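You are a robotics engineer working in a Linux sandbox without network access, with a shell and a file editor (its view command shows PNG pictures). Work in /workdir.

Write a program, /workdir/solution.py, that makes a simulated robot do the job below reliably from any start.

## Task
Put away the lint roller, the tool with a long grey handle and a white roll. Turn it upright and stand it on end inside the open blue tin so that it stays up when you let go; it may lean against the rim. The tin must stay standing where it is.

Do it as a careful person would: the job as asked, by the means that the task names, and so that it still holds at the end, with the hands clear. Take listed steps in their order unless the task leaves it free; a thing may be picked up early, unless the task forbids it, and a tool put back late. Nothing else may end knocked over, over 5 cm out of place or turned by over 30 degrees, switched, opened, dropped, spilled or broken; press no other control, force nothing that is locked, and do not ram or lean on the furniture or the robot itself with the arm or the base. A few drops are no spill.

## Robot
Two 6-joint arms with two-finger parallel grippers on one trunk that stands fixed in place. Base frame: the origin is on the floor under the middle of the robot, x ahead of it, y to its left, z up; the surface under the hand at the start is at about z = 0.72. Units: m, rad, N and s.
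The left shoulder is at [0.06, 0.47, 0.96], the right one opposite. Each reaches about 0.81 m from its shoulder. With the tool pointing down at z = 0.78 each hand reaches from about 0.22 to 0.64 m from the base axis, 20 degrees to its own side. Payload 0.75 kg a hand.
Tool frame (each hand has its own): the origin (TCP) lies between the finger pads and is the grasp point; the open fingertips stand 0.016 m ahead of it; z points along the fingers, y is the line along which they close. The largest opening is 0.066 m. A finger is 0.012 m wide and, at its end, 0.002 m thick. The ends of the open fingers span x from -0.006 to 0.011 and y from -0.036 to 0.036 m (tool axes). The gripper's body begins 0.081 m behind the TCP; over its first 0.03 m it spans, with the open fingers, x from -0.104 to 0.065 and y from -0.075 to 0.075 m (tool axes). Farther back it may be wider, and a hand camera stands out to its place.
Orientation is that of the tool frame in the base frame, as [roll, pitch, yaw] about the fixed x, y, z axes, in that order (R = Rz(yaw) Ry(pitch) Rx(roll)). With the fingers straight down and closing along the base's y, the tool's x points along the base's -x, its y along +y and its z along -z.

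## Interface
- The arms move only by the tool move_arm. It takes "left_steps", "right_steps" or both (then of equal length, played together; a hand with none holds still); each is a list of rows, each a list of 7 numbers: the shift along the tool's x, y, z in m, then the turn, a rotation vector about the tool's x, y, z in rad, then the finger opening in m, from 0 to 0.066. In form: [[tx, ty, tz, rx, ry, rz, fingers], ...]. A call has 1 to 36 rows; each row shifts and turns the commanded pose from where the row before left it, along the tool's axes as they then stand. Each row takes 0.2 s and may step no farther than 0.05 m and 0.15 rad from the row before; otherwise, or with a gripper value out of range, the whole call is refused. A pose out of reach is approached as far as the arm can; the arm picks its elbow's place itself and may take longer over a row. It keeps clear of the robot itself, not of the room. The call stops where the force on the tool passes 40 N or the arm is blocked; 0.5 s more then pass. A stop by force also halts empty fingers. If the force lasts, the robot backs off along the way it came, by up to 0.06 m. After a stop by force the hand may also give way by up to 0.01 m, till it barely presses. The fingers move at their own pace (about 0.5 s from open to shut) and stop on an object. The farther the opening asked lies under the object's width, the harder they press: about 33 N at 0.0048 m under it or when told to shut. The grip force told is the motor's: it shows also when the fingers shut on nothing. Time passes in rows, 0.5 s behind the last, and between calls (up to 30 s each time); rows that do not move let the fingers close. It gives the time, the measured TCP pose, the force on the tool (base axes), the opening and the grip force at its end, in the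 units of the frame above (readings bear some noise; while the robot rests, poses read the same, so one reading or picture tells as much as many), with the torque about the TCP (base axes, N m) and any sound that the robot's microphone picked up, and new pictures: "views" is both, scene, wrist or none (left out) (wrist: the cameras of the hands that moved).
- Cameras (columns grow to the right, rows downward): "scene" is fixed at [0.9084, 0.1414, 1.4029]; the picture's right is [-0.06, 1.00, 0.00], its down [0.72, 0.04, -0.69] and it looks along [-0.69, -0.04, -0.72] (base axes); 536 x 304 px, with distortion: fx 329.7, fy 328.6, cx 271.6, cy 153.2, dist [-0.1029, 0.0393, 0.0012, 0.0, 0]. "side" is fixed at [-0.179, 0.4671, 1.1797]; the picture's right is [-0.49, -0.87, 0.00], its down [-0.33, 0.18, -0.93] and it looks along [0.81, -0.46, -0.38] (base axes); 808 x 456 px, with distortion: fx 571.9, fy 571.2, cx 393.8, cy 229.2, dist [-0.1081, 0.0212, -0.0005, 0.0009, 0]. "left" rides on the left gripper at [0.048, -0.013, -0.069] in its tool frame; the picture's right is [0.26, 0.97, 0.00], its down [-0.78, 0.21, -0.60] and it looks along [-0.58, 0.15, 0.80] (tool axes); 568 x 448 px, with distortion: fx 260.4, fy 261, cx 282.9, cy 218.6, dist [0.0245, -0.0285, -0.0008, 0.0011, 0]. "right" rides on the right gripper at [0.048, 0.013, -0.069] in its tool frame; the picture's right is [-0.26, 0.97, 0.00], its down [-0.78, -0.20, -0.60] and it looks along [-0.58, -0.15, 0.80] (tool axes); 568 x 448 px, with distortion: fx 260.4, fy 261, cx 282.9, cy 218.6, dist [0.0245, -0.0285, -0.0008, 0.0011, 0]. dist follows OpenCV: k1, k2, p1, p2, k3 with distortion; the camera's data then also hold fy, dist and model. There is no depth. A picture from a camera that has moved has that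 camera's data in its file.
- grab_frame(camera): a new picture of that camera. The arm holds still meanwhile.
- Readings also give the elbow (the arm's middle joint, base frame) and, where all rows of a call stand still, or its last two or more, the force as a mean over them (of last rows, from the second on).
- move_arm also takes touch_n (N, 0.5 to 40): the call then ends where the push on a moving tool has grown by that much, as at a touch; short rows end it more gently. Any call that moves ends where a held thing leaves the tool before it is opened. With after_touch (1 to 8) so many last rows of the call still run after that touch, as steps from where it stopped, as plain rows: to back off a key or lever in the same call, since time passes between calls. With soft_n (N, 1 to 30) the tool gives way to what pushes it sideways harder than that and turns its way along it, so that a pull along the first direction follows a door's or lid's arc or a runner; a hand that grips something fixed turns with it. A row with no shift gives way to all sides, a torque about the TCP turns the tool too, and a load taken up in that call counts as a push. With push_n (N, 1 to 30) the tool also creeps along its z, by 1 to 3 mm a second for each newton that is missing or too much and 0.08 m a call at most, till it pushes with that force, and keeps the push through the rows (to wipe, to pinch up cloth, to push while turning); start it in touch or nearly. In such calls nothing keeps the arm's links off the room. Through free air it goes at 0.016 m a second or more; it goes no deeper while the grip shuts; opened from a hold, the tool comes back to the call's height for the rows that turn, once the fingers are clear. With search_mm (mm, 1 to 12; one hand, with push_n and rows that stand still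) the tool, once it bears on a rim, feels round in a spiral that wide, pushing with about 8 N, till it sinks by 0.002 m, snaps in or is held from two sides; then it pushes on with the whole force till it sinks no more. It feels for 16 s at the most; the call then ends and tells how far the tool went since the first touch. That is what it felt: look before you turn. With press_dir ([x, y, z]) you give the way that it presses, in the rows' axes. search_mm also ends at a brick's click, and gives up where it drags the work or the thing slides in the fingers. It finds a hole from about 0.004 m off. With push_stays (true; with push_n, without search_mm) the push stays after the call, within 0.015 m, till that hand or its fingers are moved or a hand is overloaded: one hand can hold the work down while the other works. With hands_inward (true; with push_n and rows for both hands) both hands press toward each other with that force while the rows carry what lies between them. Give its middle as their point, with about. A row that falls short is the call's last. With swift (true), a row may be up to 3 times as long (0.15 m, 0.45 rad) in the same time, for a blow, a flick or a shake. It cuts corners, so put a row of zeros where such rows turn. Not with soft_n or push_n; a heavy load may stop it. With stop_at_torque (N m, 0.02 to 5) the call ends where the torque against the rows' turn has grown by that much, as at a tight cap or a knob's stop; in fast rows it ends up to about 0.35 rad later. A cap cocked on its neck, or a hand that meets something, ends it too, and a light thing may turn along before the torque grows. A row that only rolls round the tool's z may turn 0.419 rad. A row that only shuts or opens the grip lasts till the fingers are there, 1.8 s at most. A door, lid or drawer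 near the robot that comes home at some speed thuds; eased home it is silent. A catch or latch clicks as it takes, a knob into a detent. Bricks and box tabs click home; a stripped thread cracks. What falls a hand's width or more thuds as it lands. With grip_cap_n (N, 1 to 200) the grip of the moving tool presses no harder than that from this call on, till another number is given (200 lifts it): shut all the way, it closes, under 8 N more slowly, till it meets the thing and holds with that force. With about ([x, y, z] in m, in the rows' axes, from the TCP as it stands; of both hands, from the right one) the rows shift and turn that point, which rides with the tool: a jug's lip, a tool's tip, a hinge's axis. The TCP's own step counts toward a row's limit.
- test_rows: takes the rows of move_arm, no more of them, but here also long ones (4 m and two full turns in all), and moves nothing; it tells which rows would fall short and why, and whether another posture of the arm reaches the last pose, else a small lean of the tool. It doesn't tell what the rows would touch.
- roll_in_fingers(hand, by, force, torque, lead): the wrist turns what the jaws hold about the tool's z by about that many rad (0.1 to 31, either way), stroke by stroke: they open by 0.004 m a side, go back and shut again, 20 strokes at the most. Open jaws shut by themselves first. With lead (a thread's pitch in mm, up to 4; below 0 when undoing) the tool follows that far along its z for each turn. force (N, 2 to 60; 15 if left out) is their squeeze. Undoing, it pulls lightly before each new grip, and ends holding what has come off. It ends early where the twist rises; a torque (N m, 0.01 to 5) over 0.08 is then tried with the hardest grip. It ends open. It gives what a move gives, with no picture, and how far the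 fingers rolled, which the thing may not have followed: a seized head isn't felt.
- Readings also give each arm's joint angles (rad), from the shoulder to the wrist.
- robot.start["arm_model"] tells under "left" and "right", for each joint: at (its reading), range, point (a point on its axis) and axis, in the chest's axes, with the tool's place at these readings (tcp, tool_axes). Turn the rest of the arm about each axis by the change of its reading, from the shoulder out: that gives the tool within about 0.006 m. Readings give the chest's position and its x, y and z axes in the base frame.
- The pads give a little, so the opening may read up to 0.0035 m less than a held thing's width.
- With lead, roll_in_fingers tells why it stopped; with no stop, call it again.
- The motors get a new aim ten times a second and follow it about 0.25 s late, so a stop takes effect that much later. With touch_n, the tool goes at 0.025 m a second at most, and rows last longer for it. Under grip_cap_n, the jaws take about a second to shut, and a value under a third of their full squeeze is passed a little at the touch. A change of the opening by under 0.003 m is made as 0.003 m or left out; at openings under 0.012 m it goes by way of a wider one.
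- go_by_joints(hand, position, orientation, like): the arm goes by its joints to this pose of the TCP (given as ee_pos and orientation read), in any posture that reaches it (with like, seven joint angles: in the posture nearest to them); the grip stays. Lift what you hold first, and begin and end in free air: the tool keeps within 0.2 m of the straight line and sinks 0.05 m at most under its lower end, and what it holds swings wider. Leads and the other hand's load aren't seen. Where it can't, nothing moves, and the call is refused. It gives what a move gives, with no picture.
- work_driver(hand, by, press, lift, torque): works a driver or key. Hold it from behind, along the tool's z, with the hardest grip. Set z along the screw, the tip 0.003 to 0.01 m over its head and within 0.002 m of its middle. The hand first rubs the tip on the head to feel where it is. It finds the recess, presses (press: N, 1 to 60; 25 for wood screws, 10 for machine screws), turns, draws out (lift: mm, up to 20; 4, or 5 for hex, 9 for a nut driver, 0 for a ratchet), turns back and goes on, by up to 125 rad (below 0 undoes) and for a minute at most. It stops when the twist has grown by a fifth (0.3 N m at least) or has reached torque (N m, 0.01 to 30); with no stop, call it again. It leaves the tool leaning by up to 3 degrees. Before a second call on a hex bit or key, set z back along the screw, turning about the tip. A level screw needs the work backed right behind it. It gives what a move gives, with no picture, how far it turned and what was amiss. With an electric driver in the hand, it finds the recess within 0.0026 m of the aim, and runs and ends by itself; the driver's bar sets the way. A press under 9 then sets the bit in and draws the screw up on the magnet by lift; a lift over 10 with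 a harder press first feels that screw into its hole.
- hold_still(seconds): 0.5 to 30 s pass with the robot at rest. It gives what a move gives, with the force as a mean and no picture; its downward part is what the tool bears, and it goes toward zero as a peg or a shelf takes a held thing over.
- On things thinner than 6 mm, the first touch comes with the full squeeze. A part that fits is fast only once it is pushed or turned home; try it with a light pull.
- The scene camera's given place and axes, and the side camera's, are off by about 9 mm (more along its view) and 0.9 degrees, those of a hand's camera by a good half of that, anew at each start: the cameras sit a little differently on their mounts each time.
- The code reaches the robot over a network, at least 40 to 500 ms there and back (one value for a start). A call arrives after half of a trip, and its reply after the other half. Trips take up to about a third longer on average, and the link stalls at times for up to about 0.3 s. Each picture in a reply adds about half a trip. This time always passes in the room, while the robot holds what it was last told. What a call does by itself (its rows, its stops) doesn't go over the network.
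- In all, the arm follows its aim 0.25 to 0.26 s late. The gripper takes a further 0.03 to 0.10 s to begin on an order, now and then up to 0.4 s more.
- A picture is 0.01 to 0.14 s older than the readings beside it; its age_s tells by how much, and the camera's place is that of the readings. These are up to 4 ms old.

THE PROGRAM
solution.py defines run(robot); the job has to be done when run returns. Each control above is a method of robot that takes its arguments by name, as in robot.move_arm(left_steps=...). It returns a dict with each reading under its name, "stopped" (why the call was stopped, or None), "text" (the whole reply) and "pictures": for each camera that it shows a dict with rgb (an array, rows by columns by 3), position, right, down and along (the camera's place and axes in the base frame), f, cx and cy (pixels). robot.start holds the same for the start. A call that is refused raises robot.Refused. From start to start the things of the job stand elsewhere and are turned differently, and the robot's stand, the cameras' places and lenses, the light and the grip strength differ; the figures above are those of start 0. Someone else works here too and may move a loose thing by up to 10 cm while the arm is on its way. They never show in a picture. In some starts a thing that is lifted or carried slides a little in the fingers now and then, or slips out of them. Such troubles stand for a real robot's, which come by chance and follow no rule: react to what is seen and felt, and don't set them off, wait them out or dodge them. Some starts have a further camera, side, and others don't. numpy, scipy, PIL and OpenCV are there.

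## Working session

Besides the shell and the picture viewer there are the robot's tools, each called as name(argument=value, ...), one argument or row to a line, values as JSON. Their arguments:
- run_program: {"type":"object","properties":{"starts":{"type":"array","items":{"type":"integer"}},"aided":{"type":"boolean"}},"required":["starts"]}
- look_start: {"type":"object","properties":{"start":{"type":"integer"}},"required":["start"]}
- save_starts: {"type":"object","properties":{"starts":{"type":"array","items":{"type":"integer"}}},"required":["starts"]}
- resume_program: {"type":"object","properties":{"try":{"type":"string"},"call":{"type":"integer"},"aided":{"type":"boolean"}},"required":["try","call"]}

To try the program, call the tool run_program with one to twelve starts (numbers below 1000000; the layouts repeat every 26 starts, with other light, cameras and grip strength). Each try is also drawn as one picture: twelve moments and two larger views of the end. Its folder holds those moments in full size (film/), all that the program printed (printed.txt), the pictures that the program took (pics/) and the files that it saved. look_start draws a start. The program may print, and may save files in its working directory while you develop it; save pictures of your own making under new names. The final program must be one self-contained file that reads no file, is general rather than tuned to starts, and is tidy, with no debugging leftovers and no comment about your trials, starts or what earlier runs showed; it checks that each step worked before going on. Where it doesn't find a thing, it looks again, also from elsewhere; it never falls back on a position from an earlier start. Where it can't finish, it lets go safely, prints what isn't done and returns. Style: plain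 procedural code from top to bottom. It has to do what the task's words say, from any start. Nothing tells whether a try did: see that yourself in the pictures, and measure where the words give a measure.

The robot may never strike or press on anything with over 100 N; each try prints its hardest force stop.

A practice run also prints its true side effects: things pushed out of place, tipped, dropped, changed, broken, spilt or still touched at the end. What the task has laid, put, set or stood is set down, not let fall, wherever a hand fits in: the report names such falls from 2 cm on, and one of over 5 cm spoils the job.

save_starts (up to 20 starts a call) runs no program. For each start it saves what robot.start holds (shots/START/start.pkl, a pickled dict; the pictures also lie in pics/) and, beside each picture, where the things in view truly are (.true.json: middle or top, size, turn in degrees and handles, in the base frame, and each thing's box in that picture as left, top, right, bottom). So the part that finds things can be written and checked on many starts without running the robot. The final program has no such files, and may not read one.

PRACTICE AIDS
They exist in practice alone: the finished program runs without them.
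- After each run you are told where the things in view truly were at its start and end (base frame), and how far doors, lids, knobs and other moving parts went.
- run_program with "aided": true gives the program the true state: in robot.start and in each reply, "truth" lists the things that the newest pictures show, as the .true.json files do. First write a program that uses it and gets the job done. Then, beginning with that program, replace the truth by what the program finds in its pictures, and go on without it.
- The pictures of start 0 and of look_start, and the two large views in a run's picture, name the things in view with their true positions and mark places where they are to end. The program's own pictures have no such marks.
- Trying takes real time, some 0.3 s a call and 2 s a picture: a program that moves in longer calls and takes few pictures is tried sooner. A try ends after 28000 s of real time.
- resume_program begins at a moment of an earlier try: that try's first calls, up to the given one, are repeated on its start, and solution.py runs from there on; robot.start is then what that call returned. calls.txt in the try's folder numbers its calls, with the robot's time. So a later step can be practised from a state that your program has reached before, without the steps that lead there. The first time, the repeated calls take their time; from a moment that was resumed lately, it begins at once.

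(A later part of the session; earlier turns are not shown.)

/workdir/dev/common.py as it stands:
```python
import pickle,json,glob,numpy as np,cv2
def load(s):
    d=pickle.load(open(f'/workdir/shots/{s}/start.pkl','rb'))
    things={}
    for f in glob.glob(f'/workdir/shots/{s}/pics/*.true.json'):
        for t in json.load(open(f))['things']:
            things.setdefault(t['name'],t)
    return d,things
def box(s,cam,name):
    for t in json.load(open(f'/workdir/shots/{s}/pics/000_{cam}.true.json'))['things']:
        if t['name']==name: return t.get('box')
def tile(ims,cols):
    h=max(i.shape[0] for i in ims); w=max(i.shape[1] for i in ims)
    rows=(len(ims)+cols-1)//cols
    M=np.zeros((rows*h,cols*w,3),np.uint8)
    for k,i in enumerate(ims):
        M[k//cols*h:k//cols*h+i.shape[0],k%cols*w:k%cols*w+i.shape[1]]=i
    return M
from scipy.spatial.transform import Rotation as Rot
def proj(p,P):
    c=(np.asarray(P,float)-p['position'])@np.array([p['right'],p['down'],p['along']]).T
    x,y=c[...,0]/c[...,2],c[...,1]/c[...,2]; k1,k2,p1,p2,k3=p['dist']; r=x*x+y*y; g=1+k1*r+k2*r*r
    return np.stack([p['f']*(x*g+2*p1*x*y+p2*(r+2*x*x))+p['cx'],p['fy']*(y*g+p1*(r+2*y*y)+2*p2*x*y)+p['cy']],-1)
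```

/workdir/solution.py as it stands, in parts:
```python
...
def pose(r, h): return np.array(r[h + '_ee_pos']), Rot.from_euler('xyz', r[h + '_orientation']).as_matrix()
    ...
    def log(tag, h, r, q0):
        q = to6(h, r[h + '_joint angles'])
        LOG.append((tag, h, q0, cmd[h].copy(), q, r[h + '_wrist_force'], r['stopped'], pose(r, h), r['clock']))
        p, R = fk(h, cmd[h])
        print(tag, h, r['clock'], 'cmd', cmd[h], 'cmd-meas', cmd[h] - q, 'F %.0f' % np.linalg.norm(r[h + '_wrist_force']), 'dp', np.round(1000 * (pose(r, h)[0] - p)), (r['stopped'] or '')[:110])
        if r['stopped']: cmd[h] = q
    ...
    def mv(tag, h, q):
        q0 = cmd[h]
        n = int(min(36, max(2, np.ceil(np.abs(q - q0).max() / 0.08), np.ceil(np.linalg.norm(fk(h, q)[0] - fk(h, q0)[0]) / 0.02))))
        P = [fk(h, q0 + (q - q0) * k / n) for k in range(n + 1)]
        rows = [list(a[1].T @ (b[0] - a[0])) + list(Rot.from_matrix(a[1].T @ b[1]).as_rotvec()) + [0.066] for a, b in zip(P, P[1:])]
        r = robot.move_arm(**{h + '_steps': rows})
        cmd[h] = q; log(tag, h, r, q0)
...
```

```bash
cd /workdir; mkdir -p parts; cat > parts/1_head.py <<'E'
"""Stand the lint roller, roll down, in the open blue tin.

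Outline models of the roller and the tin are fitted to the pictures together with the errors of
the cameras. One hand takes the roller by its handle and turns it upright; the other hand's camera
watches from the side while the roll is lined up with the tin, lowered and let go.
"""
import itertools
import warnings

import cv2
import numpy as np
from scipy import ndimage
from scipy.spatial.transform import Rotation

UP = np.array([0.0, 0.0, 1.0])
TABLE_Z = 0.72

TIN_RADIUS = 0.045
TIN_HEIGHT = 0.11
TIN_FLOOR = 0.004

# Stations along the roller run from the end of the roll to the tip of the handle.
ROLL_RADIUS = 0.0255
ROLL_SPAN = (0.004, 0.104)
HANDLE = [(0.107, 0.0135), (0.115, 0.012), (0.13, 0.0105), (0.15, 0.012), (0.175, 0.0138),
          (0.2, 0.0128), (0.21, 0.0095), (0.215, 0.0055), (0.217, 0.0)]
HOLD_STATION = 0.175

OPEN = 0.066


# ---------------------------------------------------------------- geometry

def unit(vector):
    vector = np.asarray(vector, float)
    return vector / (np.linalg.norm(vector, axis=-1, keepdims=True) + 1e-12)


def turn(rotation_vector):
    return cv2.Rodrigues(np.asarray(rotation_vector, float))[0]


def heading(angle):
    return np.array([np.cos(angle), np.sin(angle), 0.0])


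def frame(axis, toward):
    """Axes, as columns, with z along axis and x as near to toward as it can be."""
    z = unit(axis)
    y = unit(np.cross(z, toward))
    return np.column_stack([np.cross(y, z), y, z])


E
cat > parts/2_vision.py <<'E'
# ---------------------------------------------------------------- pictures

def body(place, axes, doubt, pivot=(0, 0, 0), **more):
    """A rigid thing to be fitted. Doubt holds the spreads of its shift and of its turn about pivot."""
    return dict(place=np.array(place, float), axes=np.array(axes, float), doubt=np.array(doubt, float),
                pivot=np.array(pivot, float), moved=np.zeros(6), **more)


def pivot_of(thing):
    return thing["place"] + thing["axes"] @ thing["pivot"]


def nudge(thing, step):
    pivot = pivot_of(thing) + step[:3]
    thing["axes"] = turn(step[3:]) @ thing["axes"]
    thing["place"] = pivot - thing["axes"] @ thing["pivot"]
    thing["moved"] = thing["moved"] + step


def colour_maps(picture):
    """How much each pixel looks like the tin, the roller, the roll, a finger or bare wood."""
    def above(values, level, width):
        return np.clip((values - level) / width + 0.5, 0, 1).astype(np.float32)

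    rgb = cv2.GaussianBlur(picture["rgb"].astype(np.float32), (0, 0), 0.6)
    tone = np.log((rgb[..., 2] + 5) / (rgb[..., 0] + 5))
    light = rgb.mean(2)
    woody = (tone < -0.45) & (light > 60)
    light /= np.median(light[woody]) if woody.any() else 130
    blue = above(tone, 0.28, 0.2)
    pale = above(tone, -0.37, 0.16) * (1 - blue) * above(light, 0.6, 0.2)
    return dict(rgb=rgb, blue=blue, pale=pale, white=pale * above(light, 0.95, 0.4),
                dark=1 - above(light, 0.55, 0.2), wood=above(-tone, 0.45, 0.05) * above(light, 0.65, 0.05))


def camera_axes(picture):
    return np.column_stack([picture["right"], picture["down"], picture["along"]])


def fixed_view(picture):
    return body(picture["position"], camera_axes(picture), [0.006] * 3 + [0.01] * 3,
                picture=picture, maps=colour_maps(picture), slack=2)


def hand_view(picture, tool, mount_error):
    """The view of a hand's camera, whose doubt is that of the tool's read pose."""
    tcp, tool_axes = tool
    place = picture["position"] + tool_axes @ mount_error[:3]
    axes = turn(tool_axes @ mount_error[3:]) @ camera_axes(picture)
    return body(place, axes, [0.005] * 3 + [0.045] * 3, (tcp - place) @ axes,
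                picture=picture, maps=colour_maps(picture), slack=4)


def project(view, points):
    """Pixels of points, and whether they are in the picture."""
    lens = view["picture"]
    local = (points - view["place"]) @ view["axes"]
    depth = np.maximum(local[..., 2], 1e-3)
    x, y = np.clip(local[..., 0] / depth, -1.4, 1.4), np.clip(local[..., 1] / depth, -1.1, 1.1)
    k1, k2, p1, p2, k3 = lens.get("dist", np.zeros(5))
    rr = x * x + y * y
    gain = 1 + rr * (k1 + rr * (k2 + rr * k3))
    u = lens["f"] * (x * gain + 2 * p1 * x * y + p2 * (rr + 2 * x * x)) + lens["cx"]
    v = lens.get("fy", lens["f"]) * (y * gain + p1 * (rr + 2 * y * y) + 2 * p2 * x * y) + lens["cy"]
    rows, columns = lens["rgb"].shape[:2]
    inside = (local[..., 2] > 0.01) & (u > 0) & (u < columns - 1) & (v > 0) & (v < rows - 1)
    return np.stack([u, v], -1), inside


def colour_at(view, colour, points):
    """The colour map at the points' pixels, and 0 outside the picture."""
    pixels, inside = project(view, points)
    pixels = np.rint(pixels * inside[..., None]).astype(int)
    return view["maps"][colour][pixels[..., 1], pixels[..., 0]] * inside


# ---------------------------------------------------------------- outline fitting

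def tin_model(foot):
    return body(foot, np.eye(3), [0.05, 0.05, 0.001, 0.004, 0.004, 0.004], colour="blue",
                wall=(TIN_RADIUS, 0.0, TIN_HEIGHT), profile=[])


def roller_model(end, axis, doubt):
    return body(end, frame(axis, [0.3, 0.2, 0.5]), doubt, [0, 0, HOLD_STATION], colour="pale",
                wall=(ROLL_RADIUS, *ROLL_SPAN), profile=HANDLE)


def round_outline(thing, eye):
    """Points on the outline of a solid of revolution as seen from eye, with their outward normals."""
    axis = thing["axes"][:, 2]
    axes = frame(axis, eye - thing["place"])
    away, _, height = (eye - thing["place"]) @ axes
    radius, low, high = thing["wall"]
    points, normals = [], []
    for profile in ([(low, radius), (high, radius)], thing["profile"]):
        for (s0, r0), (s1, r1) in zip(profile, profile[1:]):
            slope = (r0 - r1) / (s1 - s0)
            count = int(np.ceil(np.hypot(s1 - s0, r1 - r0) / 0.005))
            for share in (np.arange(count) + 0.5) / count:
                s, r = s0 + share * (s1 - s0), r0 + share * (r1 - r0)
                cos = (r - slope * (height - s)) / away
                for sin in np.sqrt(1 - cos * cos) * np.array([1, -1]) if abs(cos) < 1 else []:
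                    points.append([r * cos, r * sin, s])
                    normals.append([cos, sin, slope])
    for s, outward in ((low, -1), (high, 1)):
        for angle in np.linspace(0, 2 * np.pi, 40, endpoint=False):
            cos, sin = np.cos(angle), np.sin(angle)
            side_faces, end_faces = away * cos - radius, outward * (height - s)
            if side_faces * end_faces < 0:
                points.append([radius * cos, radius * sin, s])
                normals.append([abs(end_faces) * cos, abs(end_faces) * sin, abs(side_faces) * outward])
    return thing["place"] + np.array(points) @ axes.T, unit(normals) @ axes.T


def finger_outline(eye):
    """The same for the ends of the open fingers, in the tool's frame."""
    points, normals = [], []
    for side in (1, -1):
        flip = np.array([1, side, 1])
        for start, stop in FINGER_EDGES:
            line = np.linspace(start, stop, 12) * flip
            normal = unit(np.cross(line[-1] - line[0], line[0] - eye))
            points.append(line[1:-1])
            normals += [normal * np.sign(normal @ (line[0] - FINGER_CORE * flip))] * 10
    return np.vstack(points), np.array(normals)


def hidden_by(thing, points, eye):
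    """Whether the thing's cylinder wall stands between the points and eye."""
    radius, low, high = thing["wall"]
    start, ray = (points - thing["place"]) @ thing["axes"], unit(eye - points) @ thing["axes"]
    a = (ray[:, :2] ** 2).sum(1) + 1e-9
    b = (start[:, :2] * ray[:, :2]).sum(1)
    square = b * b - a * ((start[:, :2] ** 2).sum(1) - (radius - 0.001) ** 2)
    hidden = np.zeros(len(points), bool)
    for sign in (1, -1):
        way = (sign * np.sqrt(np.maximum(square, 0)) - b) / a
        level = start[:, 2] + way * ray[:, 2]
        hidden |= (square > 0) & (way > 0.002) & (level > low) & (level < high)
    return hidden


def find_edges(view, colour, points, normals, reach):
    """How far out along each normal the colour ends, how clear that edge is, and a pixel's size there."""
    pixels, _ = project(view, points)
    way = project(view, points + 0.001 * normals)[0] - pixels
    pixel = 0.001 / np.maximum(np.linalg.norm(way, axis=1), 0.05)
    offsets = np.maximum(0.5 * pixel, reach / 12)[:, None] * np.arange(-20, 21)
    lines = (pixels[:, None] + offsets[..., None] * way[:, None] / 0.001).astype(np.float32)

    def along(image):
        return cv2.remap(image, lines, None, cv2.INTER_LINEAR, borderMode=cv2.BORDER_REPLICATE)

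    fall = ndimage.correlate1d(along(view["maps"][colour]), np.array([0, 1, 1, 1, 0, 0, 0, -1, -1, -1, 0]) / 3, axis=1)
    liking = np.exp(-0.5 * (offsets / np.maximum(reach, 2 * pixel)[:, None]) ** 2)
    best = (fall * liking).argmax(1)
    change = (np.gradient(along(view["maps"]["rgb"]), axis=1) ** 2).sum(2) + 1e-6
    near = change ** 2 * (np.abs(np.arange(41) - best[:, None]) <= 4)
    return (near * offsets).sum(1) / near.sum(1), fall[np.arange(len(best)), best], pixel


def fit(views, things, hints=None):
    """Move things and cameras till the outlines lie on the pictures' edges.

    hints maps (view number, thing number) to the shift at which that view shows the thing. Each
    thing gets "seen": for each view, the number of outline points that lie on an edge.
    """
    bodies = views + things
    pairs = list(itertools.product(range(len(views)), range(len(things))))
    size = 6 * len(bodies) + len(pairs)
    prior = np.concatenate([b["doubt"] for b in bodies] + [np.full(len(pairs), 0.4)]) ** -2.0
    reaches = [0.012, 0.012, 0.012, 0.008, 0.008, 0.005, 0.005, 0.003, 0.002, 0.002]
    for reach in ([None] if hints else []) + reaches:
        matrix = np.diag(prior)
        pull = -prior * np.concatenate([b["moved"] for b in bodies] + [np.zeros(len(pairs))])
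        for thing in things:
            thing["seen"] = np.zeros(len(views))
        for number, (v, t) in enumerate(pairs):
            view, thing = views[v], things[t]
            if hints is not None and (v, t) not in hints:
                continue
            eye = view["place"]
            points, normals = round_outline(thing, eye) if "wall" in thing else finger_outline(eye)
            shown = project(view, points)[1]
            for other in things:
                if "wall" in other:
                    shown &= ~hidden_by(other, points, eye)
            points, normals = points[shown], normals[shown]
            if len(points) < 8:
                continue
            if reach is None:
                miss, pixel = normals @ hints[v, t], np.full(len(points), 0.002)
                weight = np.full(len(points), 0.008 ** -2)
            else:
                miss, clear, pixel = find_edges(view, thing["colour"], points, normals, reach)
                spread = np.maximum(pixel, reach / 3)
                weight = (clear > 0.4) / (1 + (miss / spread) ** 2) ** 2 / spread ** 2
                thing["seen"][v] = ((clear > 0.4) & (np.abs(miss) < np.maximum(1.5 * pixel, 0.001))).sum()
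            slopes = np.zeros((len(points), size))
            for index, sign in ((v, -1), (len(views) + t, 1)):
                lever = np.cross(points - pivot_of(bodies[index]), normals)
                slopes[:, 6 * index:6 * index + 6] = sign * np.hstack([normals, lever])
            slopes[:, 6 * len(bodies) + number] = pixel
            matrix += slopes.T @ (slopes * weight[:, None])
            pull += slopes.T @ (weight * miss)
        step = np.linalg.solve(matrix, pull)
        for index, b in enumerate(bodies):
            nudge(b, step[6 * index:6 * index + 6])


def mount_error(picture, tool):
    """The shift and turn of a hand's camera on its mount, from the open fingers; None if they are unclear."""
    tcp, tool_axes = tool
    view = body((picture["position"] - tcp) @ tool_axes, tool_axes.T @ camera_axes(picture),
                [0.004] * 3 + [0.006] * 3, picture=picture, maps=colour_maps(picture))
    fingers = body([0, 0, 0], np.eye(3), [1e-5] * 6, colour="dark")
    fit([view], [fingers])
    return view["moved"] if fingers["seen"][0] >= 50 else None


# ---------------------------------------------------------------- searching

def likeness(view, probes, origins, axes):
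    """How well a view shows a solid at each of these places.

    A probe is a colour, a weight and spots (station, sideways, toward the camera).
    """
    side = unit(np.cross(axes, view["place"] - origins))
    basis = np.stack([np.broadcast_to(axes, side.shape), side, np.cross(side, axes)], -2)
    return sum(weight * colour_at(view, colour, origins[..., None, :] + np.array(spots) @ basis).mean(-1)
               for colour, weight, spots in probes)


def spots(stations, sideways):
    return [(s, a, 0.0) for s in stations for a in sideways]


TIN_PROBES = [("blue", 0.6, spots((0.02, 0.055, 0.09), (-0.034, 0, 0.034))),
              ("blue", 0.4, [(0.0, 0, 0.033), (TIN_HEIGHT, 0, -0.033)]),
              ("blue", -0.7, spots((0.02, 0.055, 0.09), (-0.058, 0.058))),
              ("blue", -0.5, [(-0.006, 0, 0.058), (TIN_HEIGHT + 0.006, 0, -0.058)])]
ROLLER_PROBES = [("white", 0.55, spots((0.012, 0.04, 0.068, 0.096), (-0.016, 0, 0.016))),
                 ("pale", 0.45, spots((0.125, 0.145, 0.165, 0.185, 0.205), (0,))),
                 ("pale", -0.6, spots((0.015, 0.055, 0.095), (-0.038, 0.038)) + spots((-0.035,), (0,))),
                 ("pale", -0.6, spots((0.15, 0.175, 0.2), (-0.025, 0.025)) + spots((0.24,), (0,)))]
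GRID = np.stack(np.meshgrid(np.arange(0.2, 0.9, 0.01), np.arange(-0.55, 0.7, 0.01), [0.0], indexing="ij"), -1)[:, :, 0]
YAWS = np.radians(np.arange(0, 360, 10))


def agreed_cell(views, scores):
    """The cell (x, y, way) that the views agree on, their vote, and each view's own cell near it."""
    wide = [ndimage.maximum_filter(score, (2 * view["slack"] + 1,) * 2 + (3,), mode=("constant", "constant", "wrap"))
            for view, score in zip(views, scores)]
    votes = sum(np.maximum(score - 0.4, 0) for score in wide) + 0.05 * sum(np.maximum(s, 0) for s in scores)
    cell = np.unravel_index(votes.argmax(), votes.shape)
    own = {}
    for v, (view, score) in enumerate(zip(views, scores)):
        if wide[v][cell] > 0.5:
            near = np.abs(np.argwhere(score == wide[v][cell])[:, :2] - cell[:2]).max(1)
            own[v] = tuple(np.argwhere(score == wide[v][cell])[near.argmin()])
    return cell, own


def search_tin(views):
    """The standing tin and the shift at which each view shows it, or None."""
    feet = GRID + TABLE_Z * UP
    cell, own = agreed_cell(views, [likeness(view, TIN_PROBES, feet, UP)[..., None] for view in views])
    shifts = {v: feet[c[:2]] - feet[cell[:2]] for v, c in own.items()}
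    return (tin_model(feet[cell[:2]]), shifts) if own else None


def search_lying_roller(views):
    """The roller on the table and the shift at which each view shows it, or None."""
    middles = GRID + (TABLE_Z + ROLL_RADIUS) * UP
    axes = np.array([heading(yaw) for yaw in YAWS])
    scores = []
    for view in views:
        score = np.zeros(GRID.shape[:2] + YAWS.shape)
        pale = ndimage.maximum_filter(colour_at(view, "pale", middles), 3) > 0.5
        score[pale] = likeness(view, ROLLER_PROBES, middles[pale][:, None] - 0.09 * axes, axes)
        scores.append(score)
    cell, own = agreed_cell(views, scores)
    shifts = {v: middles[c[:2]] - middles[cell[:2]] for v, c in own.items()}
    axis = axes[cell[2]]
    lying = [0.05, 0.05, 0.001, 0.02, 0.02, 0.5]
    return (roller_model(middles[cell[:2]] - 0.09 * axis, axis, lying), shifts) if own else None


def fit_found(views, found):
    """Fit what the searches found; gives each thing, or None where its outline is not borne out."""
    present = [entry for entry in found if entry]
    hints = {(v, t): shift for t, (_, shifts) in enumerate(present) for v, shift in shifts.items()}
    if present:
        fit(views, [thing for thing, _ in present], hints)
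    return [entry[0] if entry and entry[0]["seen"].max() >= 40 else None for entry in found]


E
python3 - <<'E'
p='/workdir/parts/1_head.py'
s=open(p).read()
s=s.replace('OPEN = 0.066\n','''OPEN = 0.066
# Edges of an open finger that its hand's camera sees against the background, and a point within them.
FINGER_EDGES = [((-0.0055, 0.033, 0.016), (0.0055, 0.033, 0.016)),
                ((-0.0055, 0.033, 0.016), (-0.0125, 0.033, -0.004)),
                ((0.0055, 0.035, 0.016), (0.0125, 0.041, -0.004))]
FINGER_CORE = np.array([0.0, 0.036, 0.0])
''')
open(p,'w').write(s)
E
cat > dev/lib.py <<'E'
import glob,sys
sys.path.insert(0,'/workdir/dev')
from common import *
src=''.join(open(f).read() for f in sorted(glob.glob('/workdir/parts/*.py')))
exec(compile(src,'parts','exec'))
np.set_printoptions(precision=3,suppress=True,linewidth=200)
def toolof(d,h): return np.array(d[h+'_ee_pos']),Rot.from_euler('xyz',d[h+'_orientation']).as_matrix()
def draw(view,things,k=1,crop=None):
    im=view['picture']['rgb'][:,:,::-1].copy(); im=cv2.resize(im,None,fx=k,fy=k,interpolation=cv2.INTER_CUBIC); allp=[]
    for t in things:
        if t is None: continue
        P,N=round_outline(t,view['place']) if 'wall' in t else finger_outline(view['place'])
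        px,ins=project(view,P); allp.append(px[ins])
        for u in px[ins]: cv2.circle(im,tuple(int(round(a)) for a in ((u+.5)*k-.5)),1,(0,255,0) if t['colour']!='blue' else (0,255,255),-1)
    return im
E
cat > dev/t_start.py <<'E'
from lib import *
import time
rng=range(int(sys.argv[1]),int(sys.argv[2])); E=[]
for s in rng:
    d,t=load(s); t0=time.time()
    views=[fixed_view(d['pictures'][c]) for c in ('scene','side') if c in d['pictures'] and (c!='side' or len(sys.argv)<4)]
    ms=[]
    for h in ('left','right'):
        m=mount_error(d['pictures'][h],toolof(d,h)); ms.append(m is not None)
        views.append(hand_view(d['pictures'][h],toolof(d,h),np.zeros(6) if m is None else m))
    tin,rol=fit_found(views,[search_tin(views),search_lying_roller(views)])
    r=t['lint roller']
    if tin is None or rol is None: print(s,'MISSING',tin is None,rol is None); continue
    c=rol['place']+0.1085*rol['axes'][:,2]; yaw=np.degrees(np.arctan2(-rol['axes'][1,2],-rol['axes'][0,2]))
    e=np.r_[1000*(tin['place'][:2]-t['pegs tin']['centre'][:2]),1000*(c-r['centre']),(yaw-r['yaw']+180)%360-180]; E.append(e)
    print(s,np.round(e,1),tin['seen'],rol['seen'],ms,'L',np.round(views[-2]['moved']*[1e3,1e3,1e3,57,57,57],1),'%.1fs'%(time.time()-t0))
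print('rms',np.sqrt((np.array(E)**2).mean(0)),'mean',np.mean(E,0))
E
cd dev; python3 t_start.py 0 40
```

```text
0 [ 6.1 -2.4  1.6 -2.4 -0.6  0.3] [68. 73.  0.  0.] [120. 106.  63.  37.] [False, False] L [ 1.  -3.8 -1.1 -3.   0.6  2.8] 1.0s
1 [-4.4 -5.  -1.8 -7.5 -0.2 -0. ] [65. 60.  0. 44.] [121.  69. 105.   0.] [False, False] L [-2.9  0.2 -5.3  0.8  1.9 -0.7] 0.5s
2 [ 2.4 -0.8  5.7 -1.2 -0.8 -0.7] [84. 57.  0. 46.] [ 95.  91. 117.   0.] [False, False] L [ 4.9  3.2 -5.   1.3 -2.9  4. ] 0.7s
3 [-5.   0.8 -0.8  1.1 -0.5  0.2] [74. 72. 16. 30.] [125.  72.  45.   0.] [False, False] L [ 1.  -2.6 -1.2 -1.6  0.1  1. ] 0.7s
4 [ 4.9 -5.1  3.7 -0.2 -0.6  0.5] [69. 51. 55. 47.] [119. 124. 124.   0.] [False, False] L [-4.6  0.9  5.6 -2.8  0.2 -2. ] 0.8s
5 [ 8.7 -1.7 11.9 -0.  -0.1  0.4] [46. 84.  0. 47.] [127.  99.  87.  53.] [False, False] L [-0.   4.6  5.   4.  -1.8  1. ] 0.9s
6 [-10.7  -9.1 -18.8  -8.2  -0.2   0.9] [34. 74.  0.  0.] [128. 104.  24.   0.] [False, False] L [ 4.1 -1.2  1.4 -1.7 -4.4  1.5] 0.8s
7 [ 3.4  4.9  2.7  6.7 -0.7  0.3] [83. 84. 52. 53.] [125. 117. 123.   0.] [False, False] L [-1.3  0.3  4.2 -6.7  4.3  3.8] 0.8s
8 [ 7.9 -0.8  7.2 -6.8  0.6  0.7] [77. 76.  0. 33.] [129.  84.  83.   0.] [False, False] L [ 4.1 -0.2 -3.1  0.8 -1.7  0.6] 0.7s
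9 [-1.4  5.9 -4.6  8.9 -0.5 -0.3] [46. 78.  0. 53.] [126. 116. 121.   0.] [False, False] L [-0.3  1.1 -1.8  1.6  1.9 -1.4] 0.8s
10 [ 4.5 -2.9  2.8  1.4 -0.2  0.9] [46. 82.  0. 36.] [126. 121. 122.  23.] [False, False] L [ 1.2  0.3  0.4  2.9 -1.1 -1.7] 1.0s
11 [ 5.   1.4  6.6 -2.7 -0.6 -0.3] [39. 84.  0. 16.] [125.  95. 121.  48.] [False, False] L [-1.8  2.1 -0.8  1.8  1.7 -0.6] 0.8s
12 [ 7.4  0.3  3.9 -3.5 -0.8 -0.2] [79. 84.  0. 75.] [128. 110. 111.   0.] [False, False] L [-0.7 -0.7  1.4 -2.4  1.5  0.2] 0.8s
13 [ 2.2  4.6  4.9  3.9 -0.1  0.3] [64. 78.  0. 68.] [120. 115.  47.   0.] [False, False] L [ 1.6 -1.9 -0.5 -1.9 -0.7  1.9] 0.8s
14 [ 0.1  1.4  4.6  5.   0.2 -1.6] [37. 71.  0. 67.] [134.  75. 108.   0.] [False, False] L [-0.9 -1.9  6.1 -1.8 -1.1  0.7] 0.7s
15 [-1.9 -0.3  6.2 -2.   1.8  1.1] [84. 60.  3. 21.] [103.   0. 116.   0.] [False, False] L [-0.6  1.3 -4.4  1.1 -0.3 -2.1] 0.7s
16 [ 0.6 -4.3  4.7 -7.1  0.8  0.1] [71. 76. 25. 12.] [129.  93.  79.   0.] [False, False] L [ 1.3  2.4 -0.3  2.1  0.6 -0.8] 0.7s
17 [ 2.4  0.1 -3.8  2.8 -1.  -0.7] [79. 84.  0. 39.] [116. 110. 106.   0.] [False, False] L [ 6.2 -1.4  0.5 -2.6 -3.4  1.4] 0.8s
18 [-1.1  0.3  2.4  4.6  0.  -0.2] [83. 80.  0. 37.] [118. 113. 109.  50.] [False, False] L [-0.1 -1.4 -0.5 -0.9 -0.6 -0.1] 1.0s
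19 [ 4.6  7.1  9.   4.6 -1.4  0.2] [63. 70.  0.  0.] [123.   0.  77.  61.] [False, False] L [-1.5 -1.4 -1.1 -1.3 -1.7 -1.1] 0.7s
20 [ 8.1 -1.   9.8 -4.8 -1.   0.1] [57. 83.  0. 33.] [127.  99. 107.  25.] [False, False] L [-1.3  1.8 -1.6  1.2 -1.1  0.4] 0.8s
21 [ 6.2  6.7  5.9  4.4 -0.4  1. ] [84. 84. 27. 27.] [116. 117. 120.   0.] [False, False] L [ 0.3  0.  -1.5 -2.   1.4  0.5] 1.0s
22 [ 4.9  1.3  1.5 -0.8 -0.4  0.4] [74. 76. 17. 28.] [126. 115.  99.  27.] [False, False] L [1.5 1.9 3.4 0.2 1.7 2.2] 0.8s
23 [ 7.1  4.2  4.8 -0.2 -0.7  0.3] [71. 84. 39.  0.] [130. 119. 114.  95.] [False, False] L [ 0.5 -3.1  6.5 -1.2 -1.9  1.5] 1.0s
24 [-14.2   3.5 -12.5   1.9  -1.1   0.7] [75. 35.  0. 15.] [119. 120.  80.   0.] [False, False] L [ 4.7  1.6 -2.6  3.8 -0.5 -3.6] 0.8s
25 [-1.9 -3.2 -1.  -4.  -1.5 -0.8] [34. 84.  0. 56.] [104.  99. 125.  79.] [False, False] L [ 0.8 -1.  -3.5 -1.9  0.9  2.9] 0.9s
26 [ -5.4 -10.4 -10.4 -10.7  -1.    0.2] [67. 69. 27. 37.] [120.  74.  97.   0.] [False, False] L [ 2.2 -0.5  5.9 -5.   1.7  1.9] 0.8s
27 [-2.3 -5.1 -1.5 -8.3 -0.4 -0. ] [34. 84.  0. 76.] [124. 110. 115.   0.] [False, False] L [-3.6  2.7  1.1  1.7  1.7 -0.5] 1.1s
28 [-0.8 -0.8 -2.  -6.1 -0.3 -0.2] [84. 73.  0. 47.] [125.  85. 106.   0.] [False, False] L [ 0.3  2.8  0.9 -1.2 -0.6  3.6] 1.2s
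29 [-3.9  8.3 -0.9  8.2 -0.1 -0. ] [76. 81. 37. 36.] [125. 112. 115.   0.] [False, False] L [ 0.5  0.6 -4.1 -0.4  0.5  1.6] 1.1s
30 [-1.1 -6.5 -2.2  1.   1.8 -0.1] [75. 56.  0. 36.] [122.  32.   0.   0.] [False, False] L [0. 0. 0. 0. 0. 0.] 1.0s
31 [ -1.9 -10.3  -0.3  -7.3  -0.4   1.1] [59. 68.  0.  0.] [124.  90.  98.  65.] [False, False] L [-1.2 -0.5  0.8  2.  -3.  -0.2] 0.7s
32 [-11.1   2.  -14.8   3.2   0.3   0.7] [66. 66.  0. 74.] [128.  75.  55.   0.] [False, False] L [0.2 2.  0.6 1.8 0.5 1.2] 0.9s
33 [ 2.1  7.8  1.5  4.2 -0.2 -0.7] [49. 53.  0. 50.] [117.   0.  65.   0.] [False, False] L [-2.  -5.2  5.5 -5.1  0.6  4.4] 1.1s
34 [-0.8 -3.1 -2.9 -6.5 -0.2  0.7] [81. 71.  0. 27.] [128. 106.  72.   0.] [False, False] L [ 0.6 -1.1 -1.8 -0.2  0.3 -0.1] 0.8s
35 [-2.1 -2.5 -4.1  2.9 -0.3 -1.2] [62. 83.  0. 82.] [124. 125. 118.   0.] [False, False] L [-0.7  0.8 -0.   2.8  2.6 -1.3] 1.0s
36 [-2.   0.  -3.1  5.8 -0.5  0.3] [64. 84. 14. 47.] [125. 120. 100.   0.] [False, False] L [ 1.5  1.1 -1.8  1.7 -0.4 -2.4] 0.7s
37 [  5.5 -12.8   7.5 -15.7  -0.4   0.1] [84. 81.  0. 15.] [130. 114.  72.   0.] [False, False] L [-0.2  1.7 -1.   1.2 -0.2  0.2] 0.9s
38 [ -8.1  -1.  -16.3  -3.2  -0.4   0.2] [82. 75.  0. 76.] [125.  86. 107.   0.] [False, False] L [ 1.   2.   1.1 -0.9  2.8  1.5] 0.9s
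39 [ 9.6 -0.4 13.5  1.4 -0.2 -0.8] [80. 80.  0. 58.] [133. 103. 106.   0.] [False, False] L [ 2.5 -2.5 -1.3 -3.  -2.1  0.8] 0.8s
rms [5.65  4.983 7.235 5.576 0.733 0.62 ] mean [ 0.598 -0.722  0.521 -0.93  -0.304  0.091]
```

```bash
cd /workdir/dev; cat > cal_fing.py <<'E'
import lib
from lib import *
from scipy.optimize import least_squares
data=[]
for s in range(40):
    d,t=load(s)
    for h in ('left','right'):
        p=d['pictures'][h]; tcp,R=toolof(d,h); m=colour_maps(p)
        data.append((s,h,p,dict(rgb=m['rgb'],dark=m['dark']),(p['position']-tcp)@R,R.T@camera_axes(p)))
def edges(x):
    return [((x[0],0.033,0.016),(x[1],0.033,0.016)),((x[0],0.033,0.016),(x[2],0.033,-0.004)),((x[1],x[3],0.016),(x[4],x[5],-0.004))]
x=np.array([-0.0055,0.0055,-0.0125,0.035,0.0125,0.041]); x0=x.copy()
for it in range(7):
    lib.FINGER_EDGES=edges(x); obs=[]; seen=[]; mv=[]
    for s,h,p,m,pl,ax in data:
        v=body(pl,ax,[0.004]*3+[0.006]*3,picture=p,maps=m); f=body([0,0,0],np.eye(3),[1e-5]*6,colour='dark')
        fit([v],[f]); seen.append(f['seen'][0])
        P,N=finger_outline(v['place']); miss,clear,pix=find_edges(v,'dark',P,N,0.002)
        if (clear>.4).sum()>=56: obs.append((v,P+miss[:,None]*N,clear>.4)); mv.append(v['moved'])
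    # joint linear solve: shape + per-view moves
    H=np.diag(np.full(6,0.004**-2.)); g=-H@(x-x0)
    for v,Q,ok in obs:
        def res(xx):
            lib.FINGER_EDGES=edges(xx); P,N=finger_outline(v['place']); return ((Q-P)*N).sum(1),P,N
        r,P,N=res(x); J=np.array([(r-res(x+1e-5*e)[0])/1e-5 for e in np.eye(6)]).T
        K=-np.hstack([N,np.cross(P-v['place'],N)]); w=ok/(1+(r/0.0007)**2)/0.0003**2
        A=K.T@(K*w[:,None])+np.diag(v['doubt']**-2.); B=K.T@(J*w[:,None]); a=K.T@(w*r)-v['moved']/v['doubt']**2
        H+=J.T@(J*w[:,None])-B.T@np.linalg.solve(A,B); g+=J.T@(w*r)-B.T@np.linalg.solve(A,a)
    x=x+np.linalg.solve(H,g); mv=np.array(mv)
    print(it,len(obs),np.round(x*1000,2),'seen',np.percentile(seen,[5,25,50,90]),'mean',mv.mean(0)*1000,'sd',mv.std(0)*1000)
print(np.array(seen).astype(int))
E
python3 cal_fing.py
```

```text
0 45 [-1.86  8.06 -6.25 31.02 12.68 39.04] seen [24.95 35.25 39.5  42.1 ] mean [-1.461 -0.583  0.179  0.051 -1.282  0.146] sd [3.974 3.773 4.025 1.046 0.698 1.255]
1 39 [-2.12  8.59 -5.71 31.62 12.9  39.92] seen [30.   46.75 54.5  58.  ] mean [-0.852 -0.587 -0.73  -0.807 -0.098  1.17 ] sd [4.672 3.7   5.579 3.288 0.759 4.663]
2 45 [-2.02  8.55 -5.64 32.08 13.09 39.49] seen [31. 48. 56. 59.] mean [-0.408 -0.595 -0.386 -0.422 -0.161  0.67 ] sd [4.499 3.771 5.541 3.413 0.766 4.395]
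3 48 [-2.14  8.43 -5.75 32.06 12.99 39.51] seen [31.   48.75 56.5  60.  ] mean [-0.194 -0.482 -0.315 -0.305 -0.015  0.519] sd [4.398 3.779 5.411 3.432 0.84  4.482]
4 48 [-2.14  8.41 -5.75 32.15 13.01 39.45] seen [31.   48.75 56.5  60.  ] mean [-0.3   -0.482 -0.313 -0.306 -0.085  0.513] sd [4.398 3.779 5.411 3.432 0.838 4.48 ]
5 48 [-2.14  8.44 -5.75 32.04 12.99 39.51] seen [31.  49.5 57.  60. ] mean [-0.3   -0.481 -0.313 -0.301 -0.083  0.511] sd [4.398 3.78  5.412 3.43  0.849 4.46 ]
6 48 [-2.14  8.4  -5.75 32.16 13.01 39.46] seen [31.   48.75 56.5  60.  ] mean [-0.301 -0.482 -0.313 -0.307 -0.083  0.514] sd [4.398 3.78  5.411 3.432 0.836 4.48 ]
[28 51 28 52 58 58 33 59 54 56 54 57 58 59 58 59 54 56 57 59 60 59 58 60 59 60 38 59 55 60 59 52 55 50 48 59 57 57 53 57 58 48 60 38 51 31 52 57 50 41 32 59 31 56 55 59 56 60 38 41 37 37 38 59 59 58
 57 41 48 34 58 59 57 60 30 49 60 60 56 59]
```

```bash
cd /workdir/dev; cat > cal_fing2.py <<'E'
import lib
from lib import *
from scipy.optimize import least_squares
# tip corners of both fingers from line fits on the dark mask
def corners(p,h):
    m=colour_maps(p); g=m['rgb'].mean(2)
    dark=(m['dark']>0.5).astype(np.uint8); out=[]
    tcp,R=toolof(d,h)
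    for side in (-1,1):
        c=proj(p,tcp+R@[0,0.033*side,0.016])
        cs,_=cv2.findContours(dark,cv2.RETR_LIST,cv2.CHAIN_APPROX_NONE)
        best=None
        for k in cs:
            if len(k)<200: continue
            ap=cv2.approxPolyDP(k,1.3,True)[:,0].astype(float)
            for i in range(len(ap)):
                a,b,cc,e=[ap[(i+j)%len(ap)] for j in range(4)]
                L=np.linalg.norm(b-cc)
                if 16<L<34 and np.linalg.norm((b+cc)/2-c)<32 and np.linalg.norm(a-b)>30 and np.linalg.norm(e-cc)>30:
                    best=(a,b,cc,e) if b[1]<cc[1] else (e,cc,b,a)
        if best is None: return None
        a,b,cc,e=best
        out.append([b+unit(a-b)*45,b,cc,cc+unit(e-cc)*45])
    return np.array(out)
res={'left':[],'right':[]}
for s in range(40):
    d,t=load(s)
    for h in ('left','right'):
        c=corners(d['pictures'][h],h)
        if c is not None: res[h].append(c)
for h in res:
    a=np.array(res[h]); print(h,len(a)); mean=a.mean(0); print(mean.reshape(2,-1)); print(a.std(0).reshape(2,-1))
    p=d['pictures'][h]; tcp,R=toolof(d,h); eye=(p['position']-tcp)@R; ax=R.T@camera_axes(p)
    for k,side in enumerate((-1,1)):
        n=cv2.undistortPoints(mean[k][:,None],np.array([[p['f'],0,p['cx']],[0,p['fy'],p['cy']],[0,0,1]]),p['dist'])[:,0]
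        rays=np.c_[n,np.ones(4)]@ax.T
        print(side,'on z=.016',(1000*(eye+rays*((0.016-eye[2])/rays[:,2])[:,None]))[1:3].ravel(),' on y',(1000*(eye+rays*((0.033*side-eye[1])/rays[:,1])[:,None]))[2:].ravel(),' on z=0',(1000*(eye+rays*((0.0-eye[2])/rays[:,2])[:,None]))[[0,3]].ravel())
pickle.dump(res,open('corners.pkl','wb'))
E
python3 cal_fing2.py
```

```text
left 1
[[154.014 145.125 199.    144.    198.    173.    177.401 213.009]
 [433.734 212.124 394.    191.    380.    212.    390.636 255.725]]
[[0. 0. 0. 0. 0. 0. 0. 0.]
 [0. 0. 0. 0. 0. 0. 0. 0.]]
-1 on z=.016 [  9.649 -31.727  16.     -1.379 -31.36   16.   ]  on y [ -5.717 -33.     23.477  -7.341 -33.     -1.422]  on z=0 [ 13.373 -40.08    0.     -8.5   -33.426   0.   ]
1 on z=.016 [ 9.868 40.988 16.    -0.307 40.456 16.   ]  on y [  6.532  33.      3.954   2.437  33.    -13.198]  on z=0 [13.144 47.404  0.    -8.288 43.649  0.   ]
right 1
[[171.853 203.193 211.    181.    221.    203.    213.224 247.323]
 [431.938 138.365 387.    136.    387.    162.    410.097 200.621]]
[[0. 0. 0. 0. 0. 0. 0. 0.]
 [0. 0. 0. 0. 0. 0. 0. 0.]]
-1 on z=.016 [  9.471 -24.016  16.     -0.515 -24.256  16.   ]  on y [-11.584 -33.     35.794 -16.269 -33.      9.359]  on z=0 [ 12.368 -32.431   0.     -8.743 -27.49    0.   ]
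1 on z=.016 [ 9.939 39.475 16.     0.456 39.255 16.   ]  on y [ 12.041  33.     -5.144   9.988  33.    -21.03 ]  on z=0 [13.132 46.428  0.    -6.143 41.235  0.   ]
```

```bash
cd /workdir/dev; cat > v_fing.py <<'E'
import lib
from lib import *
x=np.array([-2.14,8.4,-5.75,32.1,13.0,39.5])/1000
lib.FINGER_EDGES=[((x[0],0.033,0.016),(x[1],0.033,0.016)),((x[0],0.033,0.016),(x[2],0.033,-0.004)),((x[1],x[3],0.016),(x[4],x[5],-0.004))]
ims=[]; R_={'left':[],'right':[]}
for s in range(40):
  for h in ('left','right'):
    d,t=load(s); p=d['pictures'][h]; tcp,R=toolof(d,h)
    v=body((p['position']-tcp)@R,R.T@camera_axes(p),[0.004]*3+[0.006]*3,picture=p,maps=colour_maps(p)); f=body([0,0,0],np.eye(3),[1e-5]*6,colour='dark')
    fit([v],[f])
    P,N=finger_outline(v['place']); miss,clear,pix=find_edges(v,'dark',P,N,0.002)
    if (clear>.4).sum()>=58: R_[h].append(miss/pix)
    if s in (0,2,4,9): 
        o=draw(v,[f],2)[240:520,220:920].copy(); cv2.putText(o,'%d %s'%(f['seen'][0],np.round(v['moved'][:3]*1000)),(5,20),0,0.7,(0,0,255),2); ims.append(o)
for h in R_: print(h,len(R_[h])); print(np.round(np.median(R_[h],0).reshape(6,10),1))
cv2.imwrite('z.png',tile(ims,2))
E
python3 v_fing.py
```

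```text
left 16
[[-0.  -0.  -0.1 -0.1 -0.1 -0.1 -0.1 -0.1 -0.1 -0.1]
 [-0.   0.   0.   0.1  0.2  0.3  0.2  0.3  0.4  0.5]
 [-0.4 -0.  -0.   0.1  0.1  0.  -0.  -0.  -0.1 -0. ]
 [ 0.5  0.4  0.3  0.3  0.2  0.2  0.2  0.1  0.1 -0.1]
 [ 0.4  0.3  0.2 -0.  -0.1 -0.3 -0.4 -0.5 -0.8 -0.9]
 [-0.6  0.3  0.3  0.2  0.3  0.2  0.2  0.2  0.1 -0. ]]
right 23
[[ 0.4  0.3  0.2  0.2  0.2  0.2  0.2  0.1 -0.  -0.1]
 [ 0.4  0.3  0.1 -0.  -0.2 -0.4 -0.6 -0.7 -0.8 -1.1]
 [-0.5  0.3  0.3  0.4  0.4  0.3  0.   0.2  0.1  0. ]
 [-0.2 -0.1 -0.1 -0.1 -0.1 -0.1 -0.1 -0.  -0.1 -0.1]
 [-0.2 -0.1 -0.1  0.   0.1  0.2  0.2  0.3  0.4  0.6]
 [-0.4  0.1  0.1  0.   0.  -0.1 -0.1 -0.2 -0.2 -0.3]]
```

View /workdir/dev/z.png

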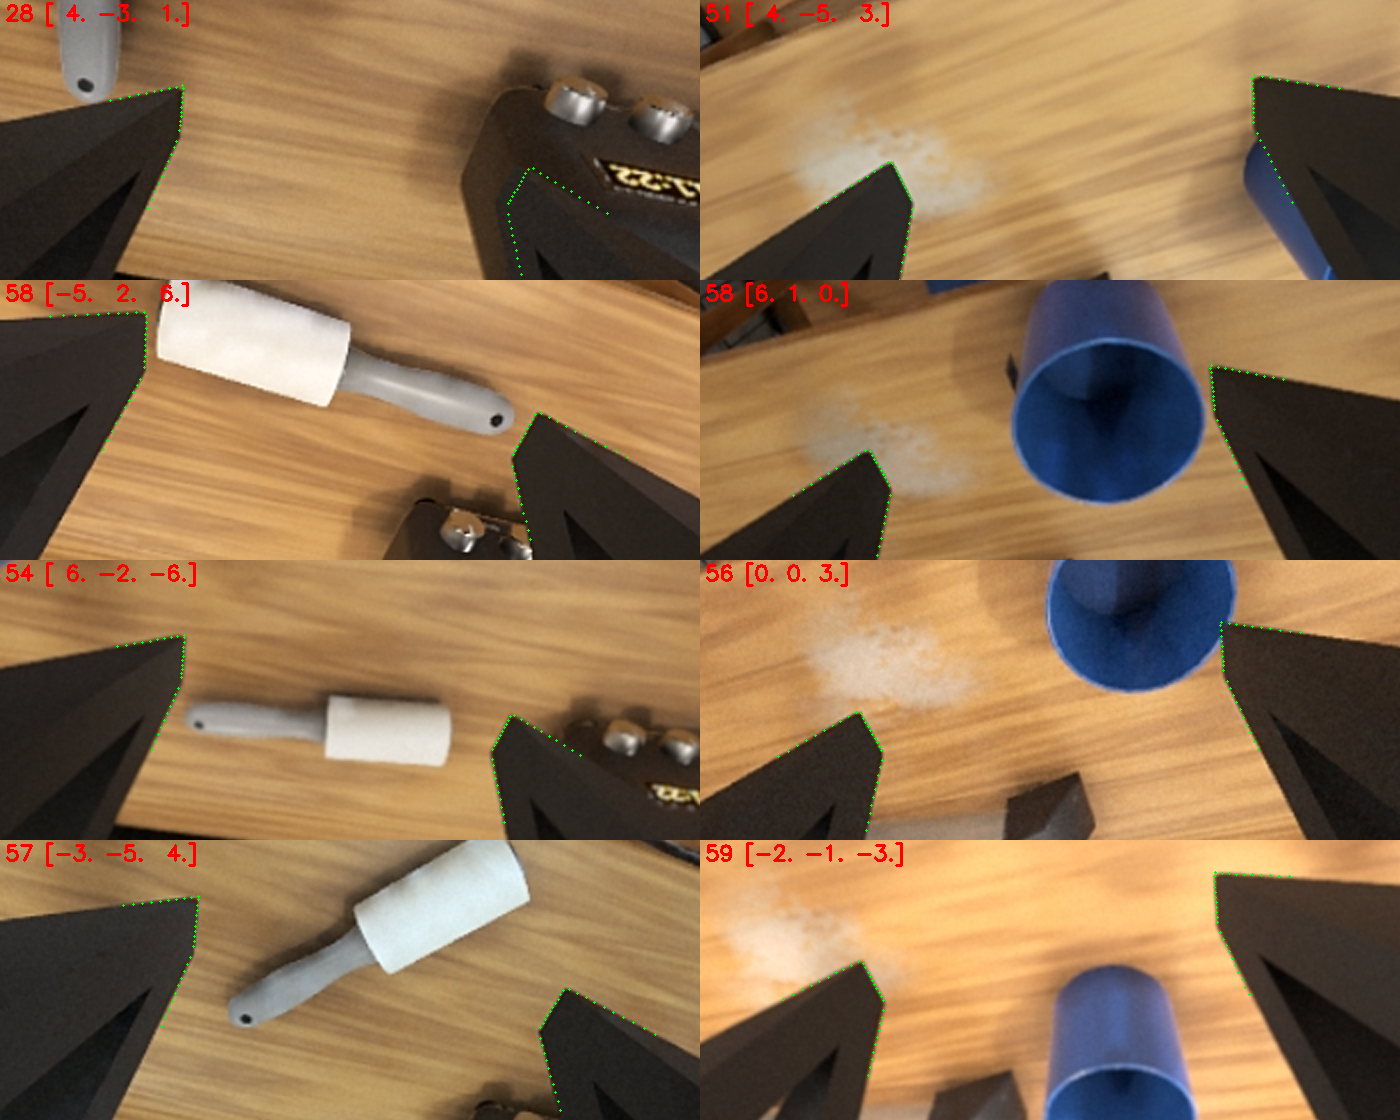

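```bash
cd /workdir/dev; sed -i 's/((x\[0\],0.033,0.016),(x\[2\],0.033,-0.004))/((x[0],0.033,0.016),(x[2],x[6],-0.004))/; s/^x=np.array.*/x=np.array([-2.14,8.4,-5.75,32.1,13.0,39.5,33])\/1000; x0=x.copy()/; s/np.full(6,0.004/np.full(7,0.004/; s/np.eye(6)\]).T/np.eye(7)]).T/; s/range(7):/range(4):/; s/^print(np.array(seen).*//' cal_fing.py; python3 cal_fing.py
cat > cal_prof.py <<'E'
import lib
from lib import *
rec={'roll':[],'handle':[],'e0':[],'e1':[],'tin':[],'t0':[],'t1':[]}
for s in range(40):
    d,t=load(s)
    views=[fixed_view(d['pictures'][c]) for c in ('scene','side')]
    for h in ('left','right'):
        m=mount_error(d['pictures'][h],toolof(d,h))
        views.append(hand_view(d['pictures'][h],toolof(d,h),np.zeros(6) if m is None else m))
    tin,rol=fit_found(views,[search_tin(views),search_lying_roller(views)])
    for vi,v in enumerate(views):
        for th in (tin,rol):
            if th['seen'][vi]<(100 if th is rol else 45): continue
            P,N=round_outline(th,v['place']); ok=project(v,P)[1]&~hidden_by(tin,P,v['place'])&~hidden_by(rol,P,v['place'])
            miss,clear,pix=find_edges(v,th['colour'],P,N,0.003); ok&=clear>.4
            L=(P-th['place'])@th['axes']; n=N@th['axes']; lo,hi=th['wall'][1:]
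            for l,nn,m,px in zip(L[ok],n[ok],miss[ok],pix[ok]):
                if th is rol: k='e0' if abs(l[2]-lo)<1e-6 else 'e1' if abs(l[2]-hi)<1e-6 else 'roll' if l[2]<hi else 'handle'
                else: k='t0' if abs(l[2]-lo)<1e-6 else 't1' if abs(l[2]-hi)<1e-6 else 'tin'
                if k in('e0','e1','t0','t1') and abs(nn[2])<0.6: continue
                rec[k].append((vi,l[2],m,px,np.hypot(l[0],l[1])))
for k,a in rec.items():
    a=np.array(a); print(k,[ '%s n=%d %.2fmm %.2fpx'%(nm,(m).sum(),1000*np.median(a[m,2]),np.median(a[m,2]/a[m,3])) for nm,m in (('scene',a[:,0]==0),('side',a[:,0]==1),('wrist',a[:,0]>=2))])
a=np.array(rec['handle']); a=a[a[:,0]>=1]
print([(round(s,4),round(1000*a[np.abs(a[:,1]-s)<1e-5,4].mean(),1),round(1000*np.median(a[np.abs(a[:,1]-s)<1e-5,2]),2)) for s in map(float,np.unique(np.round(a[:,1],5)))].__repr__().replace('np.float64',''))
E
python3 - <<'E'
p='/workdir/parts/1_head.py'
s=open(p).read()
i=s.index('FINGER_EDGES'); j=s.index('FINGER_CORE')
s=s[:i]+'''FINGER_EDGES = [((-0.0021, 0.033, 0.016), (0.0084, 0.033, 0.016)),
                ((-0.0021, 0.033, 0.016), (-0.0057, 0.033, -0.004)),
                ((0.0084, 0.0321, 0.016), (0.013, 0.0395, -0.004))]
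'''+s[j:]
s=s.replace('FINGER_CORE = np.array([0.0, 0.036, 0.0])','FINGER_CORE = np.array([0.003, 0.035, 0.0])')
open(p,'w').write(s)
E
python3 cal_prof.py
```

```text
0 48 [-1.93  7.78 -8.29 35.25 12.1  43.49 34.49] seen [31.  49.5 56.  60. ] mean [-0.303 -0.481 -0.311 -0.309 -0.112  0.52 ] sd [4.398 3.78  5.411 3.422 0.85  4.452]
1 46 [-1.82  7.92 -8.85 35.25 11.97 43.92 34.86] seen [33.9  49.75 57.   60.  ] mean [ 0.016 -0.485 -0.19  -0.073 -0.269  0.298] sd [4.64  3.801 5.436 1.956 0.784 3.077]
2 47 [-1.91  7.83 -9.02 35.26 11.88 43.94 34.9 ] seen [33.95 49.5  57.   60.  ] mean [ 0.178 -0.562 -0.133  0.03  -0.009  0.264] sd [4.645 3.806 5.402 1.865 0.76  3.033]
3 47 [-1.9   7.83 -9.03 35.26 11.88 43.93 34.9 ] seen [33.95 49.5  57.   60.  ] mean [ 0.095 -0.561 -0.135  0.038 -0.008  0.262] sd [4.646 3.805 5.403 1.862 0.759 3.027]
roll ['scene n=1557 0.44mm 0.19px', 'side n=872 0.41mm 0.28px', 'wrist n=872 0.66mm 0.46px']
handle ['scene n=2215 0.25mm 0.11px', 'side n=1145 0.06mm 0.04px', 'wrist n=1184 0.64mm 0.47px']
e0 ['scene n=563 -0.04mm -0.02px', 'side n=259 0.07mm 0.05px', 'wrist n=320 0.27mm 0.21px']
e1 ['scene n=392 -0.56mm -0.25px', 'side n=150 -0.15mm -0.12px', 'wrist n=232 0.12mm 0.08px']
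tin ['scene n=1403 -1.78mm -0.80px', 'side n=1620 -0.85mm -0.63px', 'wrist n=597 -1.22mm -0.90px']
t0 ['scene n=114 -0.75mm -0.31px', 'side n=488 -0.22mm -0.17px', 'wrist n=33 -0.06mm -0.05px']
t1 ['scene n=248 -0.89mm -0.37px', 'side n=638 -0.29mm -0.23px', 'wrist n=188 -0.21mm -0.19px']
[(0.109, (13.1), (1.08)), (0.113, (12.4), (0.8)), (0.1169, (11.8), (0.57)), (0.1206, (11.4), (0.25)), (0.1244, (11.1), (0.11)), (0.1281, (10.7), (0.16)), (0.132, (10.6), (0.1)), (0.136, (10.9), (-0.12)), (0.14, (11.2), (-0.22)), (0.144, (11.5), (-0.19)), (0.148, (11.8), (-0.02)), (0.1521, (12.1), (0.24)), (0.1562, (12.4), (0.26)), (0.1604, (12.7), (0.56)), (0.1646, (13.0), (0.58)), (0.1688, (13.3), (0.59)), (0.1729, (13.6), (0.46)), (0.1771, (13.7), (0.29)), (0.1812, (13.5), (0.49)), (0.1854, (13.4), (0.48)), (0.1896, (13.2), (0.62)), (0.1938, (13.0), (0.42)), (0.1979, (12.9), (0.37)), (0.2017, (12.2), (0.86)), (0.205, (11.1), (1.62)), (0.2083, (10.0), (2.35)), (0.2112, (8.5), (3.4)), (0.2137, (6.5), (3.86)), (0.2155, (4.1), (6.45)), (0.2165, (1.4), (6.56))]
```

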